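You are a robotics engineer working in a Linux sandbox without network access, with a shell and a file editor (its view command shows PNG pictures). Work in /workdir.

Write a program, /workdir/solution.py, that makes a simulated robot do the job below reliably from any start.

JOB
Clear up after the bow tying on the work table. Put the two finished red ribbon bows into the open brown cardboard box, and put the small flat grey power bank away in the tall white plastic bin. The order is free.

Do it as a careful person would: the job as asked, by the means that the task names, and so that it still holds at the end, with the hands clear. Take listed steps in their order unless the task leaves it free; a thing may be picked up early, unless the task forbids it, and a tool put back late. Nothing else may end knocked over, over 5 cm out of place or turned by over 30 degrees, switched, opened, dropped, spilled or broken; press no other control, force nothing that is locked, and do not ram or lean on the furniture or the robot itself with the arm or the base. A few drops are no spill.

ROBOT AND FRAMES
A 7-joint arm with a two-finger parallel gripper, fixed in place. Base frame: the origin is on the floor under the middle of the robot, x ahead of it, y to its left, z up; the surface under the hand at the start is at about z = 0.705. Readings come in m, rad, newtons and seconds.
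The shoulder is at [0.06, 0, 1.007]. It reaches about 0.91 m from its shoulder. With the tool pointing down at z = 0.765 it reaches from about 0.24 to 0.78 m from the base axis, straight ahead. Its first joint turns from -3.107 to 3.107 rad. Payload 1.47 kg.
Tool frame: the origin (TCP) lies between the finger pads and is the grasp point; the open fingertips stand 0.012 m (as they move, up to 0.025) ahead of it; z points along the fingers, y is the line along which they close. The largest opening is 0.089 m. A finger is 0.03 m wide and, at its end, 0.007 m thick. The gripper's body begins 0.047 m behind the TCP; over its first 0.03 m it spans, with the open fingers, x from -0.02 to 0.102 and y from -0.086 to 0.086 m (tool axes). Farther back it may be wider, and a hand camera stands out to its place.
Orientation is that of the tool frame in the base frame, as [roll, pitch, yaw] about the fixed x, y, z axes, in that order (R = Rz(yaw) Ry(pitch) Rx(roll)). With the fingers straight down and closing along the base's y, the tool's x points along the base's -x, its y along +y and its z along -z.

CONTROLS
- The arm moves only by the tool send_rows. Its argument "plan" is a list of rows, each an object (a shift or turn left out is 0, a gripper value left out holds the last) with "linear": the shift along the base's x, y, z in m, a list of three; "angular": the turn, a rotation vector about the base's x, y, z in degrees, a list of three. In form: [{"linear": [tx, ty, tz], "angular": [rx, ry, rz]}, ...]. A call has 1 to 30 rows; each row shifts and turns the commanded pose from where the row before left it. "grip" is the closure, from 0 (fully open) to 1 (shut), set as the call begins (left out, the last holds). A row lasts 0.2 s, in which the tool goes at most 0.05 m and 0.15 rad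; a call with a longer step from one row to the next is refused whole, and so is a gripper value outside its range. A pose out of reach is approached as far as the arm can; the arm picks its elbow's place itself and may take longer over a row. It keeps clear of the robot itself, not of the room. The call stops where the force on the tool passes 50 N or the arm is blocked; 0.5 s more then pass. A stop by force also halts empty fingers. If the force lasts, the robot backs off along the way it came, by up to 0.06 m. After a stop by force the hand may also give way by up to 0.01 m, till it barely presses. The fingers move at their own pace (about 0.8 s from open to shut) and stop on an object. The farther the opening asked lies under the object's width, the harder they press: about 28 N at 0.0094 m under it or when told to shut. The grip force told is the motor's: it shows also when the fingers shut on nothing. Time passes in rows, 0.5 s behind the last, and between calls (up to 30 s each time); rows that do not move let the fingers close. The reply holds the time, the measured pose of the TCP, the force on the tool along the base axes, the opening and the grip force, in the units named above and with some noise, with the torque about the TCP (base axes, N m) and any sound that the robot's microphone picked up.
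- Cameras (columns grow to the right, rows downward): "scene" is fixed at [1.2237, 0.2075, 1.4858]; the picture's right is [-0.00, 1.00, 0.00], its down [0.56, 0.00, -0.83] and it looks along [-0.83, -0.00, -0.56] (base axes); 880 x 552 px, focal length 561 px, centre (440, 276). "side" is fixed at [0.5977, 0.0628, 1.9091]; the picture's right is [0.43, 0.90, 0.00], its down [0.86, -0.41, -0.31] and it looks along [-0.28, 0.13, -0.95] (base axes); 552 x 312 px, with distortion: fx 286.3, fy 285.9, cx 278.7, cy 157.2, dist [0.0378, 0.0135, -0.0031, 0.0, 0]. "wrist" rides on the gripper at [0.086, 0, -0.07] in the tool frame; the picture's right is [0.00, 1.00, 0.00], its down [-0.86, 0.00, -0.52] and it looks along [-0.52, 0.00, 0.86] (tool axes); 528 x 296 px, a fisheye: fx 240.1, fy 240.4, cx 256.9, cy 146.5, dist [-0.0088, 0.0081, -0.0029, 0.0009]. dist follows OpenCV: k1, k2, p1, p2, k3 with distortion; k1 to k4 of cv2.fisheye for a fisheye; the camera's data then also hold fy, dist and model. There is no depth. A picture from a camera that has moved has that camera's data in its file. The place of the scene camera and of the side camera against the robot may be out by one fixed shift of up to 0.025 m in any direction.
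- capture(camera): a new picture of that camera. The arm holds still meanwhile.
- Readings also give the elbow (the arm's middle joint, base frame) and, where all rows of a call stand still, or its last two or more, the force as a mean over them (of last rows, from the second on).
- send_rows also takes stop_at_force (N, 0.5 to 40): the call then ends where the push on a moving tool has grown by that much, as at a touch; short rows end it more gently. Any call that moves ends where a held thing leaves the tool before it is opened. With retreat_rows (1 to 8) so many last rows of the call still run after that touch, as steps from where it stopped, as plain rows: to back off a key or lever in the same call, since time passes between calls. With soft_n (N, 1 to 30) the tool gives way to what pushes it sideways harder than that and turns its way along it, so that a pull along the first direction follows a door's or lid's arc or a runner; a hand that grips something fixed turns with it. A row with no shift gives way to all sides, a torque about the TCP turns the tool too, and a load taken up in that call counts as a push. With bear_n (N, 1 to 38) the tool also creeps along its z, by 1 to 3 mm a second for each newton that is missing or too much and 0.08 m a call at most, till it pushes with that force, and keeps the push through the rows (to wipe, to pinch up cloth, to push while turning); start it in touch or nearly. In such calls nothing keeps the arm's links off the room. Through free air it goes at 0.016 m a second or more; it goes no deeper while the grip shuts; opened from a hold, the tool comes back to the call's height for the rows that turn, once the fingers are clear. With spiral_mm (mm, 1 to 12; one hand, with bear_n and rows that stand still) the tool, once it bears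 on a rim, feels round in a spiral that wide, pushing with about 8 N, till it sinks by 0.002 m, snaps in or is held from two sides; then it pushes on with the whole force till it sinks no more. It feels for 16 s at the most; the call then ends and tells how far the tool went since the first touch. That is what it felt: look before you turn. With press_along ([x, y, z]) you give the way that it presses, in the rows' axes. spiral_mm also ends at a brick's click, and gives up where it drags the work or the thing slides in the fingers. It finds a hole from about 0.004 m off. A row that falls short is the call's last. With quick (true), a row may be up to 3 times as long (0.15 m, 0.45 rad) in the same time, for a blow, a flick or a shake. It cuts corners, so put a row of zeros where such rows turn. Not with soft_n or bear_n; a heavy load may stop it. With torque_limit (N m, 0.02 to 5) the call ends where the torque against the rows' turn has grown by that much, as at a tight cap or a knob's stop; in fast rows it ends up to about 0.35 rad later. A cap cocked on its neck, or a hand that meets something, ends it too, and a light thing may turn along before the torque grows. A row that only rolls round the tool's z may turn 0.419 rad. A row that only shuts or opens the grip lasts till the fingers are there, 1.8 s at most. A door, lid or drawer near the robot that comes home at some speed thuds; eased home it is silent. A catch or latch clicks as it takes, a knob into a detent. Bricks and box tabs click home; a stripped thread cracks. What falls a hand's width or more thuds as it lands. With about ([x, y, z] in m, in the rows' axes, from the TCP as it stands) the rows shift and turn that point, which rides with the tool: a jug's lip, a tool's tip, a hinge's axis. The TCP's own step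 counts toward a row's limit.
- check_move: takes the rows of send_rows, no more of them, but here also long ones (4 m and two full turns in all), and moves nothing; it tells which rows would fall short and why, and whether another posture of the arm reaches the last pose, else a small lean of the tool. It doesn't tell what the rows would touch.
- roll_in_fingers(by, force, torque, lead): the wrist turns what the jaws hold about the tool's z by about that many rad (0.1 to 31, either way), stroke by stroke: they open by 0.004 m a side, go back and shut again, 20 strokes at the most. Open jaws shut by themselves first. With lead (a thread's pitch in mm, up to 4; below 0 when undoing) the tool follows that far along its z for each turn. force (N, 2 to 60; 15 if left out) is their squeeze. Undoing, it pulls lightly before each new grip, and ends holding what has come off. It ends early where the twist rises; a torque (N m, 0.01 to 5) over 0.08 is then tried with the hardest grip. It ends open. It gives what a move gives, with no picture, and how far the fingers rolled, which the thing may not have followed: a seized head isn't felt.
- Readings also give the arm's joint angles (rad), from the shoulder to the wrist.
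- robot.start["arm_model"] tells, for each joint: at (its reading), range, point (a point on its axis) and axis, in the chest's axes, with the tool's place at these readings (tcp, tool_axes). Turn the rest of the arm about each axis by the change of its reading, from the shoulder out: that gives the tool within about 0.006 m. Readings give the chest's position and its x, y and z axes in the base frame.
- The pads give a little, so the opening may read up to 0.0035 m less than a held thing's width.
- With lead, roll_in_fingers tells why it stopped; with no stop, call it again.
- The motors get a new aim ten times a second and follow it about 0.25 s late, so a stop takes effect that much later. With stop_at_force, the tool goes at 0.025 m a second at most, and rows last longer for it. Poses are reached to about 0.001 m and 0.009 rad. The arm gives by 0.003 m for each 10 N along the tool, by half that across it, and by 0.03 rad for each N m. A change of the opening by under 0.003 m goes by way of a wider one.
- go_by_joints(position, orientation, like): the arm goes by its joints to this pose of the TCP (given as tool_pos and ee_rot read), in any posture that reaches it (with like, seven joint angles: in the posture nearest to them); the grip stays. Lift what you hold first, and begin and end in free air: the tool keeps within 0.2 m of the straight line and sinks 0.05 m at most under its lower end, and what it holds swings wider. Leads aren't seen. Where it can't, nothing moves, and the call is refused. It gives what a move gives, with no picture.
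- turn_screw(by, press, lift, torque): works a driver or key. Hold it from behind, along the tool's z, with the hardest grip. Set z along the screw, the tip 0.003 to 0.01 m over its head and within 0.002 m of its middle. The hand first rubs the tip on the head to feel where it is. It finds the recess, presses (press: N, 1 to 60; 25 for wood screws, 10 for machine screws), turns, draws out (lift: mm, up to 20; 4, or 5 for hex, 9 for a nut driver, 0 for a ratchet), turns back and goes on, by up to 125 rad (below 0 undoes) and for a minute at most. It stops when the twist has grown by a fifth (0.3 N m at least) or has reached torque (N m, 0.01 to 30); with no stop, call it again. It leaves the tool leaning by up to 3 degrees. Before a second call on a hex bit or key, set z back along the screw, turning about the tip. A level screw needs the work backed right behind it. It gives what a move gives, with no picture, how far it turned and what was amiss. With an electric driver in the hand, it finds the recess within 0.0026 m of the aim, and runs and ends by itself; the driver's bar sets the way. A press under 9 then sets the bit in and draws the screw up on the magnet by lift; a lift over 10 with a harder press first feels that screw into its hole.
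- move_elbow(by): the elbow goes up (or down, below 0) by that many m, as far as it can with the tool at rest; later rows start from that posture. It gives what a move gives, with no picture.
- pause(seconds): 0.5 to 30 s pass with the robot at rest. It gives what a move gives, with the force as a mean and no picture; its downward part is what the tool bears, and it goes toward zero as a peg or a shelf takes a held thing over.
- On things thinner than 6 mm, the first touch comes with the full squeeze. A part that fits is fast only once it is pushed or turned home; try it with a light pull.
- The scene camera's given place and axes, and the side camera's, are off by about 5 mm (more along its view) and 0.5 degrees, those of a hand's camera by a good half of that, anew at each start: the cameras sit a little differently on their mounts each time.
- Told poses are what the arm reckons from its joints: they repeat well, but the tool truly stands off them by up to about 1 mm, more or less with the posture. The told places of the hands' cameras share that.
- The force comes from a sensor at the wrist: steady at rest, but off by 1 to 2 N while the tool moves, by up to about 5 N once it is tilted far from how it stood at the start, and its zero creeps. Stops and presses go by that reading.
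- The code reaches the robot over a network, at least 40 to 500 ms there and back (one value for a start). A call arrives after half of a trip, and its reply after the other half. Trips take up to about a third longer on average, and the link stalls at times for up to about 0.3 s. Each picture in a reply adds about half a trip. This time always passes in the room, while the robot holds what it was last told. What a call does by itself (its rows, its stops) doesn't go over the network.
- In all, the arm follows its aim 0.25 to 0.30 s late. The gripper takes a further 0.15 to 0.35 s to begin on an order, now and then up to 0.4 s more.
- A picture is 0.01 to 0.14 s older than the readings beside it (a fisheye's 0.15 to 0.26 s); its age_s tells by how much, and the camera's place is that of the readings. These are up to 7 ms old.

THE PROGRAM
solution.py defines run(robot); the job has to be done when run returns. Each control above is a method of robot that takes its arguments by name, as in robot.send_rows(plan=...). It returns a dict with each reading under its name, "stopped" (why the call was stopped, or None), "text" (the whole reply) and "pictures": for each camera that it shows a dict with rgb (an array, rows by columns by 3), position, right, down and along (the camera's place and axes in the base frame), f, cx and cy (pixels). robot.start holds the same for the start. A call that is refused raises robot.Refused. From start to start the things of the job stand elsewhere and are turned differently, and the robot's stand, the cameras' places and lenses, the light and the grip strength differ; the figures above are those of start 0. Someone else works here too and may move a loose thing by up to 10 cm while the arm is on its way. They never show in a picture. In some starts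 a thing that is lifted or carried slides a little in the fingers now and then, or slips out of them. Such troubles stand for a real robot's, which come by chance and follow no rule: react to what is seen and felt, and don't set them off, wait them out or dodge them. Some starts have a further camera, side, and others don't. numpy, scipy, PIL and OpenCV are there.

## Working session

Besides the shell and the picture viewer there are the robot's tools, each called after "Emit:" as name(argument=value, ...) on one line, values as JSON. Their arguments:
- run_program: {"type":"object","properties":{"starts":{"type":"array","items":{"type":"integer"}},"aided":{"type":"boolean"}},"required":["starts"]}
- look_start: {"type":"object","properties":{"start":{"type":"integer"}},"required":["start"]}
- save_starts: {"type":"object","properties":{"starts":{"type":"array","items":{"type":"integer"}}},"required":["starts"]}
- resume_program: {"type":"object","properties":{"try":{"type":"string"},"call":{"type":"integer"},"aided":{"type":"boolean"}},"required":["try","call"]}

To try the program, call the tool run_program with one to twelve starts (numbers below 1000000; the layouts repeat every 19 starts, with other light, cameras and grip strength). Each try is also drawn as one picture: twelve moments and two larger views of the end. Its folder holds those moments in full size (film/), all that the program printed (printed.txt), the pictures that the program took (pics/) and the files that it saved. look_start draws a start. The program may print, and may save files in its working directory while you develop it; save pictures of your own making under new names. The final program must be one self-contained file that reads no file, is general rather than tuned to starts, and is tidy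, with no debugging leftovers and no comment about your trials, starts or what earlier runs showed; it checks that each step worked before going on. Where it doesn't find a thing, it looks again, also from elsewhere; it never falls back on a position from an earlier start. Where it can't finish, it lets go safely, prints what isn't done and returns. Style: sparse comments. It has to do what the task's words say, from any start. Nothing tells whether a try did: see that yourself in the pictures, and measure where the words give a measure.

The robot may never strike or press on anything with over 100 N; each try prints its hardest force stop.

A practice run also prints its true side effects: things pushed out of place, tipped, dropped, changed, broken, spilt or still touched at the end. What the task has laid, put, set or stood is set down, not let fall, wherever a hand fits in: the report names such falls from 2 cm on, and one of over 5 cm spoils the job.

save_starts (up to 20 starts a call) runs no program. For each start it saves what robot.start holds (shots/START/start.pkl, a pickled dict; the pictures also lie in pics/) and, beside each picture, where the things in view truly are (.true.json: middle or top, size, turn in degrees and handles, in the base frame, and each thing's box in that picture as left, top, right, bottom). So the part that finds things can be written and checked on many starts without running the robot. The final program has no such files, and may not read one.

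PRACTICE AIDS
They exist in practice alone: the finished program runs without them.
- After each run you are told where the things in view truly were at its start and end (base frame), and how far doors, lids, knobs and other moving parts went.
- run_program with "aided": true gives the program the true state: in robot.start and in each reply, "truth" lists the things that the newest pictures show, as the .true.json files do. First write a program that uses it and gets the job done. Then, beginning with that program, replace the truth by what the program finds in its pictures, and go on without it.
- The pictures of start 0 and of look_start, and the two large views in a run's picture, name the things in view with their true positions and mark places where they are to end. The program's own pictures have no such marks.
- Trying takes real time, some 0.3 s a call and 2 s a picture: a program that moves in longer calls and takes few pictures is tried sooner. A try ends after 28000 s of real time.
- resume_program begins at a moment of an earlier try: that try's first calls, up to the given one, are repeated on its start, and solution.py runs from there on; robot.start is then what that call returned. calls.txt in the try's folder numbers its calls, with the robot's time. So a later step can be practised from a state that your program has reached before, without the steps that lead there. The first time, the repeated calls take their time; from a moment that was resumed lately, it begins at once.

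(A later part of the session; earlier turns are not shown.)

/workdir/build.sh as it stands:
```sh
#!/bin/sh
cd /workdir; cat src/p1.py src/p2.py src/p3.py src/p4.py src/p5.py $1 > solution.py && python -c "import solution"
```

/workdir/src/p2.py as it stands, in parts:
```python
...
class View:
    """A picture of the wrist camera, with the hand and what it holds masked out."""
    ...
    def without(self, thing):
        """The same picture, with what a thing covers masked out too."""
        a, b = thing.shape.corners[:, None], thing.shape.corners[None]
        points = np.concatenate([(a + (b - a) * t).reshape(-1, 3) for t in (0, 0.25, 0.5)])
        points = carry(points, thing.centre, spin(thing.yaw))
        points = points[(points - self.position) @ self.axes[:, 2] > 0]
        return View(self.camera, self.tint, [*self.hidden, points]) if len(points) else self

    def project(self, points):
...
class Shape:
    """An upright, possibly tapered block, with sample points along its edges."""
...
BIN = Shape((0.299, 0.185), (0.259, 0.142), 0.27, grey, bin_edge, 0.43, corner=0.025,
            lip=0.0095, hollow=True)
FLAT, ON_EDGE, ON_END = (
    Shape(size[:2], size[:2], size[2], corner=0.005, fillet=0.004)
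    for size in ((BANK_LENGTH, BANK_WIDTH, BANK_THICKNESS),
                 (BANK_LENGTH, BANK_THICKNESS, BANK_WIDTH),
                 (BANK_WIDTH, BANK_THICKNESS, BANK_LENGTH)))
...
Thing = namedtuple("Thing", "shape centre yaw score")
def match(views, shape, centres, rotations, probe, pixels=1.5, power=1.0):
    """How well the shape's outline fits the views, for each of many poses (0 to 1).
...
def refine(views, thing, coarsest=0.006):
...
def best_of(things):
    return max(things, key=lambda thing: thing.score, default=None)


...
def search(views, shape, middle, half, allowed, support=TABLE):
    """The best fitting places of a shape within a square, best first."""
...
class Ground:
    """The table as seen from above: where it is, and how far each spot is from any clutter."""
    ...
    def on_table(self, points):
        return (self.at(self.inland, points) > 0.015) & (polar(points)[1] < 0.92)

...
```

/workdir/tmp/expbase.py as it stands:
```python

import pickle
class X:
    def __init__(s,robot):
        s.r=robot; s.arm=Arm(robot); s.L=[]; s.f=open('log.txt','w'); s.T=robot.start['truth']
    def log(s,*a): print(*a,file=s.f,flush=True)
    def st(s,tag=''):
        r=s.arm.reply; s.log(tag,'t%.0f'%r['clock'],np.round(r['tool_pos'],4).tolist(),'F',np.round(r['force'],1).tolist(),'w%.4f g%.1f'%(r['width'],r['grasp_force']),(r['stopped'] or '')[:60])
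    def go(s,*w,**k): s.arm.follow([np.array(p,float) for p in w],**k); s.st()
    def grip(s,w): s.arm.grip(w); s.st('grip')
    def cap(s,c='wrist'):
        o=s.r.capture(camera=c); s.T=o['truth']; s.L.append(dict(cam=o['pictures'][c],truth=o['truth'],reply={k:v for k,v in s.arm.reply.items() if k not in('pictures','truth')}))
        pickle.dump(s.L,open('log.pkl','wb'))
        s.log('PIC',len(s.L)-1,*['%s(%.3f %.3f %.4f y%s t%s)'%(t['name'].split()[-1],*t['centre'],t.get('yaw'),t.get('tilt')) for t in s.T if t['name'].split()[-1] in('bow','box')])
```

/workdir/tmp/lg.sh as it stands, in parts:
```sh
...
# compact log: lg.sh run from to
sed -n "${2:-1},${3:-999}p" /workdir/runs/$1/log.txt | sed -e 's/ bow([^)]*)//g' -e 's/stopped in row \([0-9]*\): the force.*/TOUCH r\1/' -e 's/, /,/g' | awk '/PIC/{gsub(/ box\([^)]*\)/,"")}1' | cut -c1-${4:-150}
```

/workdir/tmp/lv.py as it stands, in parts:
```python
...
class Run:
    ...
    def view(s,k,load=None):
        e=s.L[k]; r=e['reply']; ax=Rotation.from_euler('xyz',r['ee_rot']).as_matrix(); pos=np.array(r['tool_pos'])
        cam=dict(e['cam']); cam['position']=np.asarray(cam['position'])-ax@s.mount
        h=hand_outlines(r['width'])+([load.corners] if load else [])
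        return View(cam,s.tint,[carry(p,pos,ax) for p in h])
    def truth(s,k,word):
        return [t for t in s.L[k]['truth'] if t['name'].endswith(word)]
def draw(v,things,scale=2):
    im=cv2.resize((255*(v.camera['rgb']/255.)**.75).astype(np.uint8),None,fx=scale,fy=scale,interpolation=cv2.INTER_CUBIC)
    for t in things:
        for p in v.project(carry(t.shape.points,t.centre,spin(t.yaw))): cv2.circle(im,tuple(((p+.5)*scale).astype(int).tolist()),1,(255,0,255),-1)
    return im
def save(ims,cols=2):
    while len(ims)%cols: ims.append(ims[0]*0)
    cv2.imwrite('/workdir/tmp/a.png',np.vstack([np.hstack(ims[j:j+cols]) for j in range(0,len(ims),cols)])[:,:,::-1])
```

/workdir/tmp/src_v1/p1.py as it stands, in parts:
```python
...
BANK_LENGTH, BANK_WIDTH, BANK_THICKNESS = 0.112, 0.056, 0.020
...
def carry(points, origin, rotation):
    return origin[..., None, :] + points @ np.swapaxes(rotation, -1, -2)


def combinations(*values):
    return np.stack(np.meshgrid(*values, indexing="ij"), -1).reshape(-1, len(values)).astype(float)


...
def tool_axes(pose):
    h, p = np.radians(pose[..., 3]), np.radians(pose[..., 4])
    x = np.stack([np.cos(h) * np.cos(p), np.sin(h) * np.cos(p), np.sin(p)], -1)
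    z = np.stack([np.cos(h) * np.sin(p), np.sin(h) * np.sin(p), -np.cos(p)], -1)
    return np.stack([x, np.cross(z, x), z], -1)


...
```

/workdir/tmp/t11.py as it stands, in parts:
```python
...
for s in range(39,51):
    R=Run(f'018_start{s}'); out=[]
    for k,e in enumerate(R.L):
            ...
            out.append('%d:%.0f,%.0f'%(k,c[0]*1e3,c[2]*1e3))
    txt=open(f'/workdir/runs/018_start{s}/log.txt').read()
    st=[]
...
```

View /workdir/tmp/a.png

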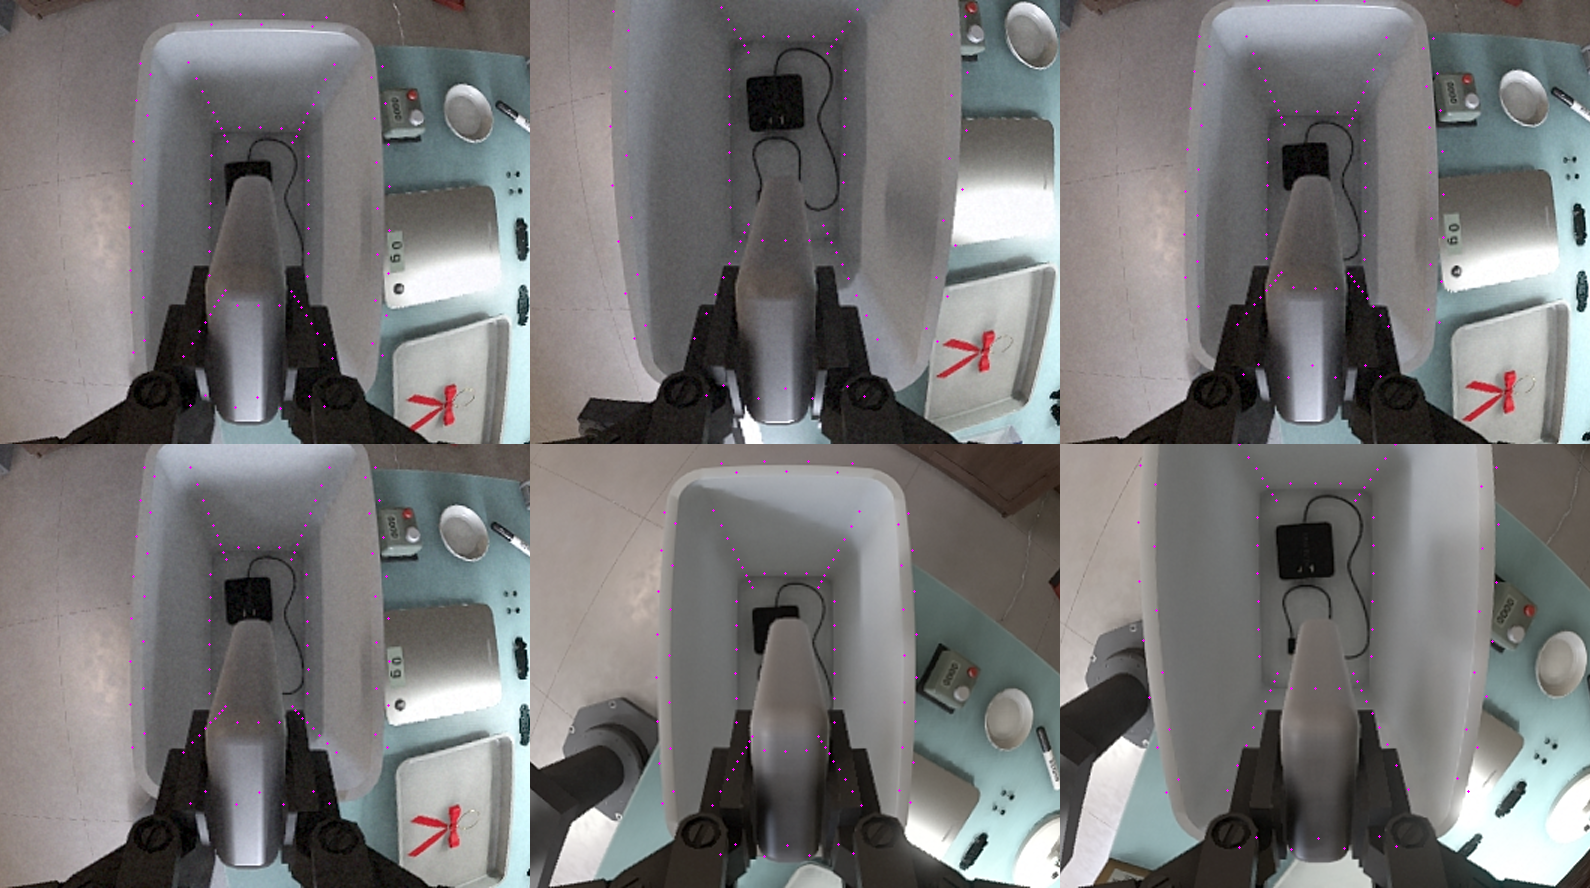

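```bash
cd /workdir && ./build.sh tmp/debug.py && cd tmp && cat > t12.py <<'E'
from lv import *
def mkedge(k,lw):
    def e(inner,outer):
        c=np.linalg.norm((inner-outer)*np.float32([lw,1,1]),axis=-1); return c/(c+k)
    return e
HELD=Shape((BANK_WIDTH,BANK_THICKNESS),(BANK_WIDTH,BANK_THICKNESS),BANK_LENGTH,lambda c:np.ones(c.shape[:-1]),None,corner=.005,fillet=.004)
cases=[('019_start41',k,'018_start41',12) for k in (0,1,2,4,6)]+[('018_start%d'%s,k,None,12) for s,k in ((39,19),(40,19),(40,20),(42,82),(42,83),(43,19),(44,30),(44,31),(44,39),(44,40),(45,19),(46,19),(47,20),(48,20),(49,19),(49,20))]
C={}; ims=[]
for n,k,base,pitch in cases:
    if n not in C:
        C[n]=Run(n)
        if base: B=Run(base); C[n].tint,C[n].mount=B.tint,B.mount
    R=C[n]; v=R.view(k); v=View(v.camera,v.tint,[]); r=R.L[k]['reply']; pos=np.array(r['tool_pos']); ax=Rotation.from_euler('xyz',r['ee_rot']).as_matrix()
    true=(np.array(R.truth(k,'bank')[0]['centre'])-pos)@ax
    g=np.array([-.003,0,.808,0,pitch]); A=tool_axes(g); c0=(np.array([0,0,.761])-g[:3])@A; rot=A.T
    G=combinations(np.arange(-.02,.0121,.002),np.arange(-.006,.0401,.002),np.arange(-12,13,4))
    out=[]
    for e,probe in ((mkedge(.15,.5),.0015),(mkedge(.3,1),.001),(mkedge(.08,.35),.0015)):
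        HELD.edge=e
        Ry=Rotation.from_euler('y',G[:,2:],degrees=True).as_matrix()
        cen=Ry@c0+np.c_[G[:,0],0*G[:,0],G[:,1]]
        sc=match([v],HELD,cen@ax.T+pos,ax@Ry@rot,probe)
        b=sc.argmax(); out.append('(%3.0f %3.0f r%3.0f s%.2f)'%(cen[b,0]*1e3,cen[b,2]*1e3,G[b,2],sc[b]))
    print(n,k,'true %3.0f %3.0f'%(true[0]*1e3,true[2]*1e3),*out)
    if (n,k) in (('019_start41',0),('019_start41',4),('018_start44',30),('018_start44',39),('018_start49',19),('018_start48',20),('018_start42',83),('018_start45',19)):
        im=draw(v,[],2)
        for p in v.project(carry(HELD.corners,cen[b]@ax.T+pos,ax@Ry[b]@rot)): cv2.circle(im,tuple(((p+.5)*2).astype(int).tolist()),2,(255,0,255),-1)
        ims.append(im[150:,320:720])
save(ims,4)
E
python t12.py
```

```text
019_start41 0 true  -7  47 (-14  50 r-12 s0.60) (-12  48 r-12 s0.56) (-11  51 r  0 s0.68)
019_start41 1 true  -7  47 (-14  50 r-12 s0.61) (-12  46 r-12 s0.55) (-11  53 r  0 s0.70)
019_start41 2 true -21  75 (-23  49 r -8 s0.63) (-26  48 r-12 s0.53) (-23  49 r -8 s0.70)
019_start41 4 true -20  75 (-20  40 r -4 s0.63) (-20  40 r -4 s0.57) (-20  54 r-12 s0.69)
019_start41 6 true -20  75 (-22  42 r-12 s0.63) (-26  48 r-12 s0.56) (-22  42 r-12 s0.69)
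018_start39 19 true  -6  48 ( -4  48 r -4 s0.68) ( -4  48 r -4 s0.60) ( -4  48 r -4 s0.73)
018_start40 19 true  -5  48 ( -9  51 r  0 s0.67) ( -9  51 r  0 s0.59) ( -9  51 r  0 s0.73)
018_start40 20 true  -5  48 ( -9  49 r  0 s0.53) (  5  43 r  0 s0.45) ( -9  49 r  0 s0.60)
018_start42 82 true  -6  46 ( -1  43 r -8 s0.63) (  2  42 r -4 s0.55) ( -2  40 r -4 s0.71)
018_start42 83 true  -6  46 ( -8  38 r-12 s0.58) ( -8  38 r-12 s0.51) ( -1  39 r -8 s0.64)
018_start43 19 true  -6  46 (-11  53 r  0 s0.60) ( -1  41 r -8 s0.55) ( -9  49 r  0 s0.67)
018_start44 30 true  -9  53 (-13  57 r -8 s0.60) (-12  58 r -4 s0.53) (-13  57 r -8 s0.66)
018_start44 31 true -10  53 (-13  57 r -8 s0.58) (-13  57 r -8 s0.54) (-13  57 r -8 s0.65)
018_start44 39 true -14  62 (-13  45 r -8 s0.59) (-11  43 r -8 s0.54) (-13  45 r -8 s0.66)
018_start44 40 true -14  62 (-15  57 r -8 s0.57) (-10  46 r -4 s0.50) (-15  57 r -8 s0.65)
018_start45 19 true  -8  47 ( -7  49 r  0 s0.63) (-12  48 r-12 s0.58) ( -7  49 r  0 s0.69)
018_start46 19 true  -6  47 (-10  46 r-12 s0.63) ( -8  46 r-12 s0.59) (-10  46 r-12 s0.69)
018_start47 20 true  -5  47 ( -7  47 r  0 s0.67) ( -6  48 r -4 s0.59) ( -7  47 r  0 s0.73)
018_start48 20 true  -6  48 (-12  46 r-12 s0.55) ( -6  42 r-12 s0.53) ( -9  49 r  0 s0.63)
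018_start49 19 true -19  80 (-22  54 r-12 s0.61) (-14  43 r  4 s0.54) (-34  38 r-12 s0.67)
018_start49 20 true -19  80 ( -4  74 r-12 s0.67) (-12  78 r -4 s0.61) ( -4  74 r-12 s0.72)
```

View /workdir/tmp/a.png

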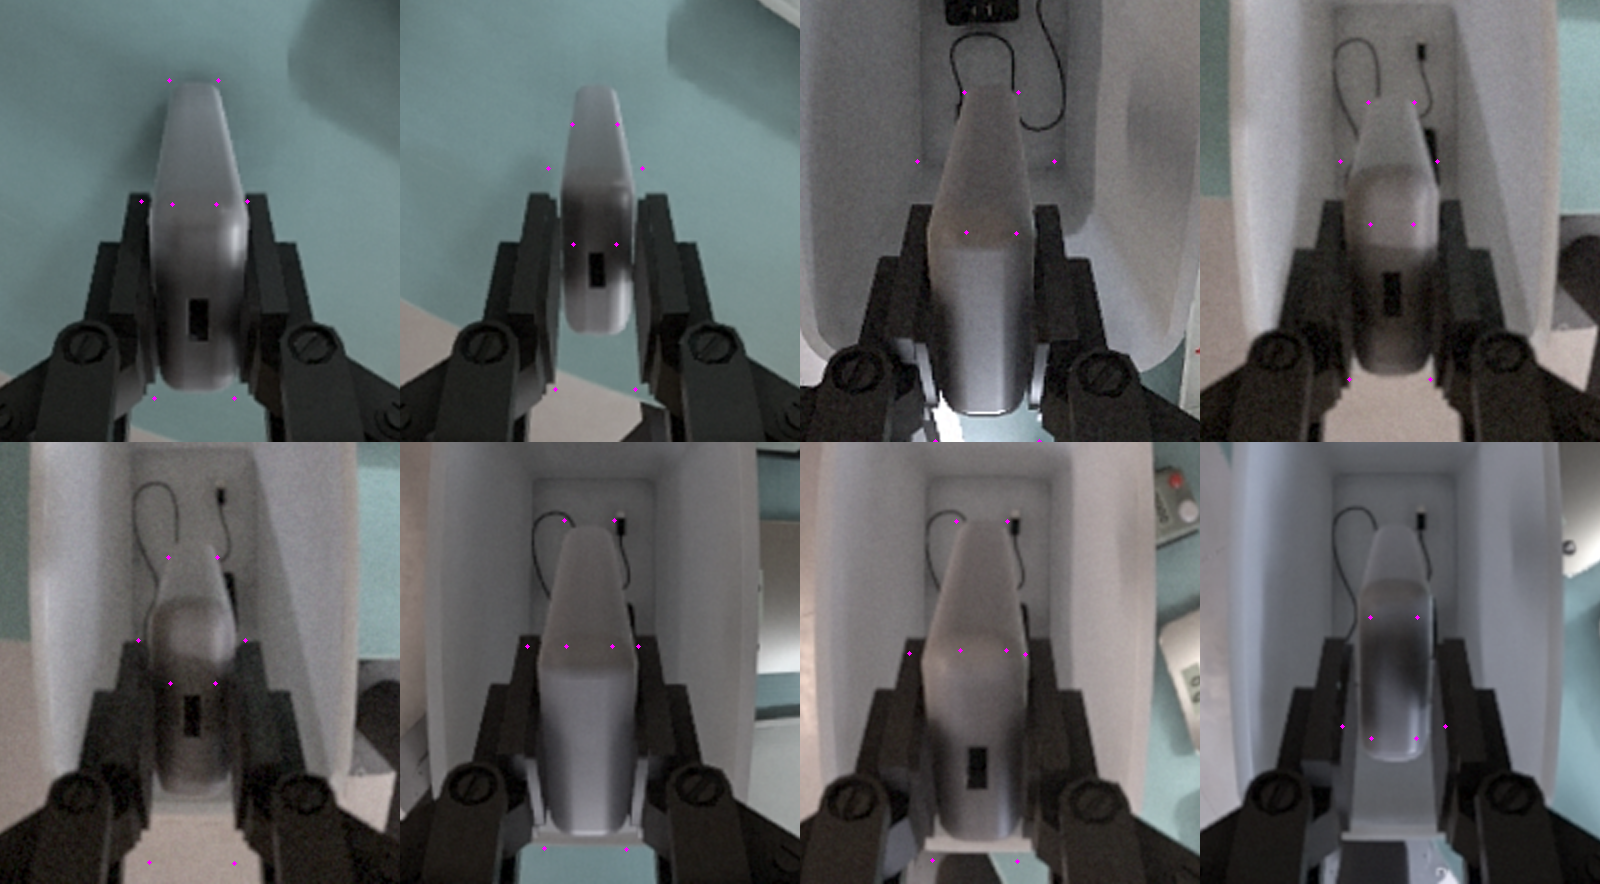

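```bash
cd /workdir && grep -n -E "RETRY|plan_|identify|done|sight (FLAT|END|EDGE|BOX)" runs/018_start44/log.txt | cut -c1-125 | sed -n 1,75p; sed -n '/^ 199 /,/^ 207 /p' runs/018_start44/log.txt | sed -e 's/ bow([^)]*)//g' -e 's/ box([^)]*)//g' | cut -c1-130;  cat > tmp/expD.py <<'E'
def run(robot):
    x=X(robot); a=x.arm; a.opening=.0095
    x.cap(); x.st(); x.log([ (t['centre'],t['yaw'],t['tilt']) for t in x.T if 'bank' in t['name']])
E
cat src/p[123].py tmp/expbase.py tmp/expD.py | sed "s/s.T=robot.start\['truth'\]/s.T=robot.start.get('truth')/" > solution.py
```

```text
7:identify BIN(0.354 0.498 3 s0.65) BOX(0.432 0.060 88 s0.86) FLAT(0.352 0.272 90 s0.87) [bow(0.638 0.138 276 s1.25), bow(0.6
16:surround done
24:sight BOX(0.433 0.056 89 s0.65) shift 0.004911
33:move_bow done
42:surround done
50:sight BOX(0.430 0.059 88 s0.77) shift 0.005092
59:move_bow done
65:identify BIN(0.354 0.498 3 s0.66) BOX(0.440 0.060 89 s0.76) FLAT(0.352 0.272 90 s0.87) [] boxed 1.433 mount [-0.001, -0.00
70:plan_stand_up Grip(0 0 0 0.728 0.08) [0.352, 0.272, 0.728, 165.0, 0.0] FLAT(0.352 0.272 165 s1.00)
74:sight FLAT(0.350 0.271 90 s0.81) shift 0.002582
78:sight FLAT(0.351 0.269 90 s0.65) shift 0.002549
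79:surround done
87:stand_bank_up done
88:plan_stand_up Grip(180 35 -0.025 0.732 0.08) [0.369, 0.276, 0.786, 15.0, -55.0] END(0.352 0.272 105 s1.00)
93:sight FLAT(0.354 0.272 165 s0.88) shift 0.001401
97:sight FLAT(0.350 0.273 165 s0.88) shift 0.003862
98:surround done
106:stand_bank_up done
107:plan_top_grip Grip(0 12 -0.003 0.808 0.05)
111:sight END(0.352 0.274 105 s0.77) shift 0.002272
115:sight END(0.353 0.271 106 s0.76) shift 0.003329
116:surround done
119:RETRY in move_bank it slipped out of the fingers
121:recover done
127:identify BIN(0.354 0.498 3 s0.65) BOX(0.437 0.035 96 s0.82) EDGE(0.359 0.224 102 s0.82) [] boxed 1.422 mount [-0.001, -0.
132:plan_stand_up Grip(180 0 0 0.746 0.044) [0.419, 0.314, 0.746, -60.0, 0.0] EDGE(0.419 0.314 -60 s1.00)
136:sight EDGE(0.356 0.220 103 s0.85) shift 0.005468
140:sight EDGE(0.354 0.230 103 s0.90) shift 0.01112
141:surround done
148:stand_bank_up done
149:plan_stand_up Grip(180 35 -0.025 0.75 0.044) [0.433, 0.258, 0.786, 165.0, -55.0] END(0.449 0.254 165 s1.00)
154:sight EDGE(0.418 0.314 -60 s0.90) shift 0.00118
158:sight EDGE(0.421 0.309 -60 s0.90) shift 0.005698
159:surround done
166:stand_bank_up done
167:plan_top_grip Grip(180 18 -0.008 0.814 0.05)
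172:sight END(0.441 0.254 166 s0.84) shift 0.009018
176:sight END(0.439 0.255 165 s0.87) shift 0.002494
177:surround done
183:lower_into_bin done
187:lower_into_bin done
191:lower_into_bin done
195:lower_into_bin done
196:RETRY in move_bank the bin kept moving
202:recover done
208:identify BIN(0.354 0.498 3 s0.64) BOX(0.439 0.041 93 s0.80) END(0.445 0.250 164 s0.69) [] boxed 1.41 mount [-0.001, -0.00
213:plan_top_grip Grip(180 18 -0.008 0.814 0.05)
217:sight END(0.441 0.254 166 s0.87) shift 0.005995
221:sight END(0.439 0.255 166 s0.87) shift 0.00175
222:surround done
228:lower_into_bin done
232:lower_into_bin done
236:lower_into_bin done
240:lower_into_bin done
241:RETRY in move_bank the bin kept moving
247:recover done
253:identify BIN(0.355 0.498 183 s0.64) BOX(0.439 0.033 93 s0.79) END(0.445 0.249 165 s0.72) [] boxed 1.41 mount [-0.001, -0.
258:plan_top_grip Grip(180 12 -0.003 0.808 0.05)
262:sight END(0.440 0.253 166 s0.85) shift 0.006005
266:sight END(0.440 0.253 167 s0.87) shift 0.001069
267:surround done
270:RETRY in move_bank it slipped out of the fingers
272:recover done
278:identify BIN(0.354 0.498 3 s0.63) BOX(0.437 0.034 96 s0.80) END(0.444 0.249 166 s0.69) [] boxed 1.408 mount [-0.001, -0.0
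283:plan_top_grip Grip(0 12 -0.003 0.808 0.05)
287:sight END(0.440 0.253 165 s0.83) shift 0.006283
291:sight END(0.440 0.253 166 s0.80) shift 0.0006445
292:surround done
296:RETRY in lower_into_bin it slipped out of the fingers
297:RETRY in move_bank it slipped out of the fingers
304:recover done
310:identify BIN(0.354 0.498 183 s0.63) BOX(0.440 0.041 94 s0.81) None [] boxed 1.419 mount [-0.001, -0.001, -0.002]
313:identify BIN(0.354 0.498 183 s0.63) BOX(0.438 0.033 93 s0.77) None [] boxed 1.502 mount [-0.001, -0.001, -0.002]
316:identify BIN(0.354 0.498 3 s0.65) BOX(0.439 0.041 92 s0.73) None [] boxed 1.754 mount [-0.001, -0.001, -0.002]
319:identify BIN(0.354 0.499 183 s0.66) BOX(0.439 0.041 92 s0.73) None [] boxed 1.754 mount [-0.001, -0.001, -0.002]
 199 t494 n1 [0.447, 0.249, 0.879] h167 p12 F [-0.2, -0.2, -0.4] w0.0504 g0 q [-3,12,34,118,1,60,-137]  
 200 PIC 51 bank(0.440 0.253 0.761 y76.0 t90) bin(0.353 0.496 0.840 y3.0 t0)
sight END(0.440 0.253 165 s0.83) shift 0.006283
 201 t497 n5 [0.443, 0.253, 0.868] h165 p12 F [-0.1, -0.5, -0.7] w0.0504 g0 q [-2,13,34,119,2,58,-135]  
 202 t500 n13 [0.442, 0.253, 0.808] h165 p12 F [-0.1, -0.4, -0.6] w0.0504 g0 q [-1,20,32,122,-3,49,-133]  
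 203 PIC 52 bank(0.440 0.253 0.761 y76.0 t90) bin(0.353 0.496 0.840 y3.0 t0)
sight END(0.440 0.253 166 s0.80) shift 0.0006445
surround done
 204 t504 n1 [0.443, 0.252, 0.808] h165 p12 F [0.1, -0.5, -0.7] w0.0200 g26 q [-1,20,32,122,-3,49,-133]  
 205 t506 n9 [0.442, 0.252, 0.888] h165 p12 F [0.1, -0.5, -2.5] w0.0200 g27 q [-3,11,34,118,3,61,-136]  
 206 t510 n17 [0.326, 0.391, 1.152] h-180 p12 F [-0.6, 0.1, -0.1] w0.0101 g0 q [12,12,46,75,2,103,-122] stopped in row 12: the hel
RETRY in lower_into_bin it slipped out of the fingers
RETRY in move_bank it slipped out of the fingers
 207 t512 n1 [0.328, 0.39, 1.152] h-180 p12 F [0.0, -0.6, -0.8] w0.0887 g0 q [12,12,46,75,2,103,-122]  
```

Emit:
resume_program(try="018_start44", call=205, aided=true)

```text
start 44: the program ran to its end; ended at 507 s after 1 calls; force stops 0; side effects: power bank is still touched; picture: runs/020_start44/film.png
truly, at the start (base frame, m): ribbon bow middle [0.636, 0.137, 0.713], turned 96.0 degrees; small packing box middle [0.432, 0.057, 0.745], turned 179.0 degrees; ribbon bow middle [0.649, 0.23, 0.713], turned -94.0 degrees; grey power bank middle [0.35, 0.27, 0.715], turned 90.0 degrees; white plastic bin middle [0.353, 0.496, 0.84], turned 3.0 degrees
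truly, at the end (base frame, m): ribbon bow middle [0.427, -0.013, 0.713], turned 94.0 degrees; small packing box middle [0.432, 0.038, 0.745], turned -177.0 degrees; ribbon bow middle [0.439, 0.092, 0.714], turned -86.0 degrees; grey power bank middle [0.44, 0.253, 0.841], turned 69.0 degrees; white plastic bin middle [0.353, 0.496, 0.84], turned 3.0 degrees; tied ribbon middle [0.423, 0.092, 0.716], its own corners [[0.444, 0.086, 0.716], [0.43, 0.097, 0.712], [0.357, 0.106, 0.709], [0.444, 0.086, 0.713]], 100% lying open; gold elastic cord middle [0.472, 0.094, 0.71]; bow tray middle [0.645, 0.23, 0.722], turned 92.0 degrees; kitchen scale tare button middle [0.544, 0.46, 0.724], slid to -0.0 (shut 0.0, open 0.002); black charger middle [0.308, 0.482, 0.732], turned 7.0 degrees; tied ribbon middle [0.443, -0.013, 0.715], its own corners [[0.422, -0.007, 0.716], [0.436, -0.018, 0.712], [0.508, -0.026, 0.709], [0.422, -0.007, 0.713]], 96% lying open; gold elastic cord middle [0.394, -0.017, 0.71]; charger lead middle [0.344, 0.518, 0.712]; kitchen scale middle [0.63, 0.515, 0.714], turned -90.0 degrees; gold elastic loop middle [0.642, -0.059, 0.709]; gold elastic loop middle [0.651, -0.057, 0.712]
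truly, parts that move: kitchen scale tare button slides from 0 (shut) to 2 (open) mm: -0 at the start, -0 to -0 on the way, -0 at the end; tally counter count key slides from 0 (shut) to 5 (open) mm: -0 at the start, -0 to -0 on the way, -0 at the end
```

```bash
cd /workdir && ./build.sh tmp/debug.py; sed -n 42,75p runs/018_start42/log.txt | sed -e 's/ bow([^)]*)//g' -e 's/ bank(.*//' -e 's/q \[[^]]*\]//' | cut -c1-130; cd tmp; cat > t13.py <<'E'
from lv import *
import re
ims=[]
for s in (41,48,50):
    R=Run(f'018_start{s}'); txt=open(f'/workdir/runs/018_start{s}/log.txt').read()
    k=int(re.search(r'PIC (\d+)',txt[txt.index('recover done'):]).group(1))
    V=[R.view(k),R.view(k+1)]; t=R.truth(k+1,'bank')[0]; b=R.truth(k+1,'bin')[0]; B=Thing(BIN,np.array(b['centre']),float(b['yaw']),1)
    W=[v.without(B) for v in V]; g=Ground(V)
    c=np.array(t['centre'])
    best=best_of(refine(W,Thing(ON_END,c,float(y),1),.003) for y in range(0,180,15))
    print(s,k,c,best[1:],[round(refine([w],best,.003).score,2) for w in W],g.on_table(c))
    print('   ',[(np.round(t.centre[:2],3).tolist(),round(t.yaw),round(t.score,2)) for t in search(W,ON_END,c+[.01,.01,0],.15,g.on_table)[:4]])
    for v in V:
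        u,w=(v.project(c)*4).astype(int); im=cv2.copyMakeBorder(draw(v,[best],4),200,200,200,200,0); ims.append(im[w:w+400,u+70:u+330])
save(ims,6)
E
python t13.py
```

```text
 32 t64 n10 [0.35, -0.055, 0.909] h59 p-0 F [0.1, -0.1, 0.1] w0.0128 g6   
 33 t65 n5 [0.35, -0.055, 0.909] h59 p-0 F [0.2, 0.0, 0.0] w0.0128 g6   
 34 PIC 10 box(0.394 -0.021 0.745 y150.0 t0)
sight BOX(0.390 -0.024 60 s0.60) shift 0.006049
 35 t69 n12 [0.348, -0.059, 0.809] h59 p-0 F [0.0, -0.2, 0.2] w0.0128 g6   
 36 PIC 11 box(0.394 -0.021 0.745 y150.0 t0)
box_is_beneath False
 37 t72 n10 [0.347, -0.06, 0.909] h59 p-0 F [0.1, 0.1, -0.2] w0.0128 g6   
 38 t74 n5 [0.347, -0.06, 0.909] h59 p-0 F [0.3, 0.1, -0.1] w0.0128 g6   
 39 PIC 12 box(0.394 -0.021 0.745 y150.0 t0)
sight BOX(0.394 -0.019 59 s0.66) shift 0.007922
 40 t77 n12 [0.351, -0.053, 0.809] h59 p-0 F [0.1, 0.3, 0.3] w0.0128 g5   
 41 PIC 13 box(0.394 -0.021 0.745 y150.0 t0)
box_is_beneath False
 42 t80 n10 [0.351, -0.054, 0.909] h59 p-0 F [0.1, 0.0, 0.0] w0.0128 g6   
RETRY in move_bow the bow could not be laid in the box
 43 t84 n18 [0.595, 0.283, 0.81] h88 p-0 F [0.0, 0.2, 0.2] w0.0128 g6   
 44 t87 n12 [0.596, 0.283, 0.753] h88 p-0 F [0.2, 0.0, 0.2] w0.0128 g6   
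 45 t88 n1 [0.596, 0.284, 0.753] h88 p-0 F [0.3, -0.1, 0.0] w0.0403 g0   
 46 t91 n10 [0.596, 0.283, 0.833] h88 p-0 F [0.1, 0.1, -0.4] w0.0403 g0   
recover done
 47 t92 n1 [0.596, 0.283, 0.833] h88 p-0 F [0.0, 0.1, 0.2] w0.0887 g0   
 48 t97 n18 [0.438, 0.034, 1.2] h5 p31 F [0.5, -0.1, 0.1] w0.0887 g0   
 49 PIC 14 box(0.394 -0.021 0.745 y150.0 t0)
 50 t101 n15 [0.324, 0.424, 1.18] h58 p31 F [0.0, 0.2, 0.4] w0.0887 g0   
 51 PIC 15 box(0.394 -0.021 0.745 y150.0 t0)
identify BIN(0.296 0.637 83 s0.56) BOX(0.388 -0.023 59 s0.87) FLAT(0.297 0.318 90 s0.85) [bow(0.582 0.184 276 s1.30),] boxed 0 mou
 52 t110 n17 [0.582, 0.184, 0.81] h96 p-0 F [0.1, 0.0, 0.2] w0.0887 g0   
 53 t112 n1 [0.582, 0.184, 0.81] h96 p-0 F [0.1, -0.1, 0.1] w0.0400 g0   
 54 PIC 16 box(0.394 -0.021 0.745 y150.0 t0)
sight shift 0.003606
 55 t114 n5 [0.584, 0.186, 0.8] h96 p-0 F [0.2, 0.0, 0.1] w0.0400 g0   
 56 t117 n13 [0.585, 0.186, 0.74] h96 p-0 F [0.5, -0.3, 0.2] w0.0400 g0   
 57 PIC 17 box(0.394 -0.021 0.745 y150.0 t0)
41 19 [0.384 0.397 0.761] (array([0.3849 , 0.39658, 0.761  ]), np.float64(207.35795128288592), 0.593679003158699) [0.72, 0.72] True
    [([0.386, 0.397], 30, 0.59), ([0.485, 0.457], 105, 0.24), ([0.492, 0.298], 98, 0.22), ([0.49, 0.302], 92, 0.21)]
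48 26 [0.39  0.373 0.761] (array([0.39  , 0.3748, 0.761 ]), np.float64(15.533599107557675), 0.5743416378931696) [0.67, 0.72] True
    [([0.39, 0.375], 15, 0.57), ([0.489, 0.438], 64, 0.38), ([0.481, 0.422], 92, 0.37), ([0.489, 0.416], 67, 0.35)]
50 23 [0.434 0.418 0.761] (array([0.4367, 0.4171, 0.761 ]), np.float64(9.026435577143326), 0.6233607149554938) [0.68, 0.83] True
    [([0.437, 0.417], 8, 0.62), ([0.535, 0.46], 105, 0.33), ([0.541, 0.457], 131, 0.31), ([0.534, 0.48], 101, 0.31)]
```

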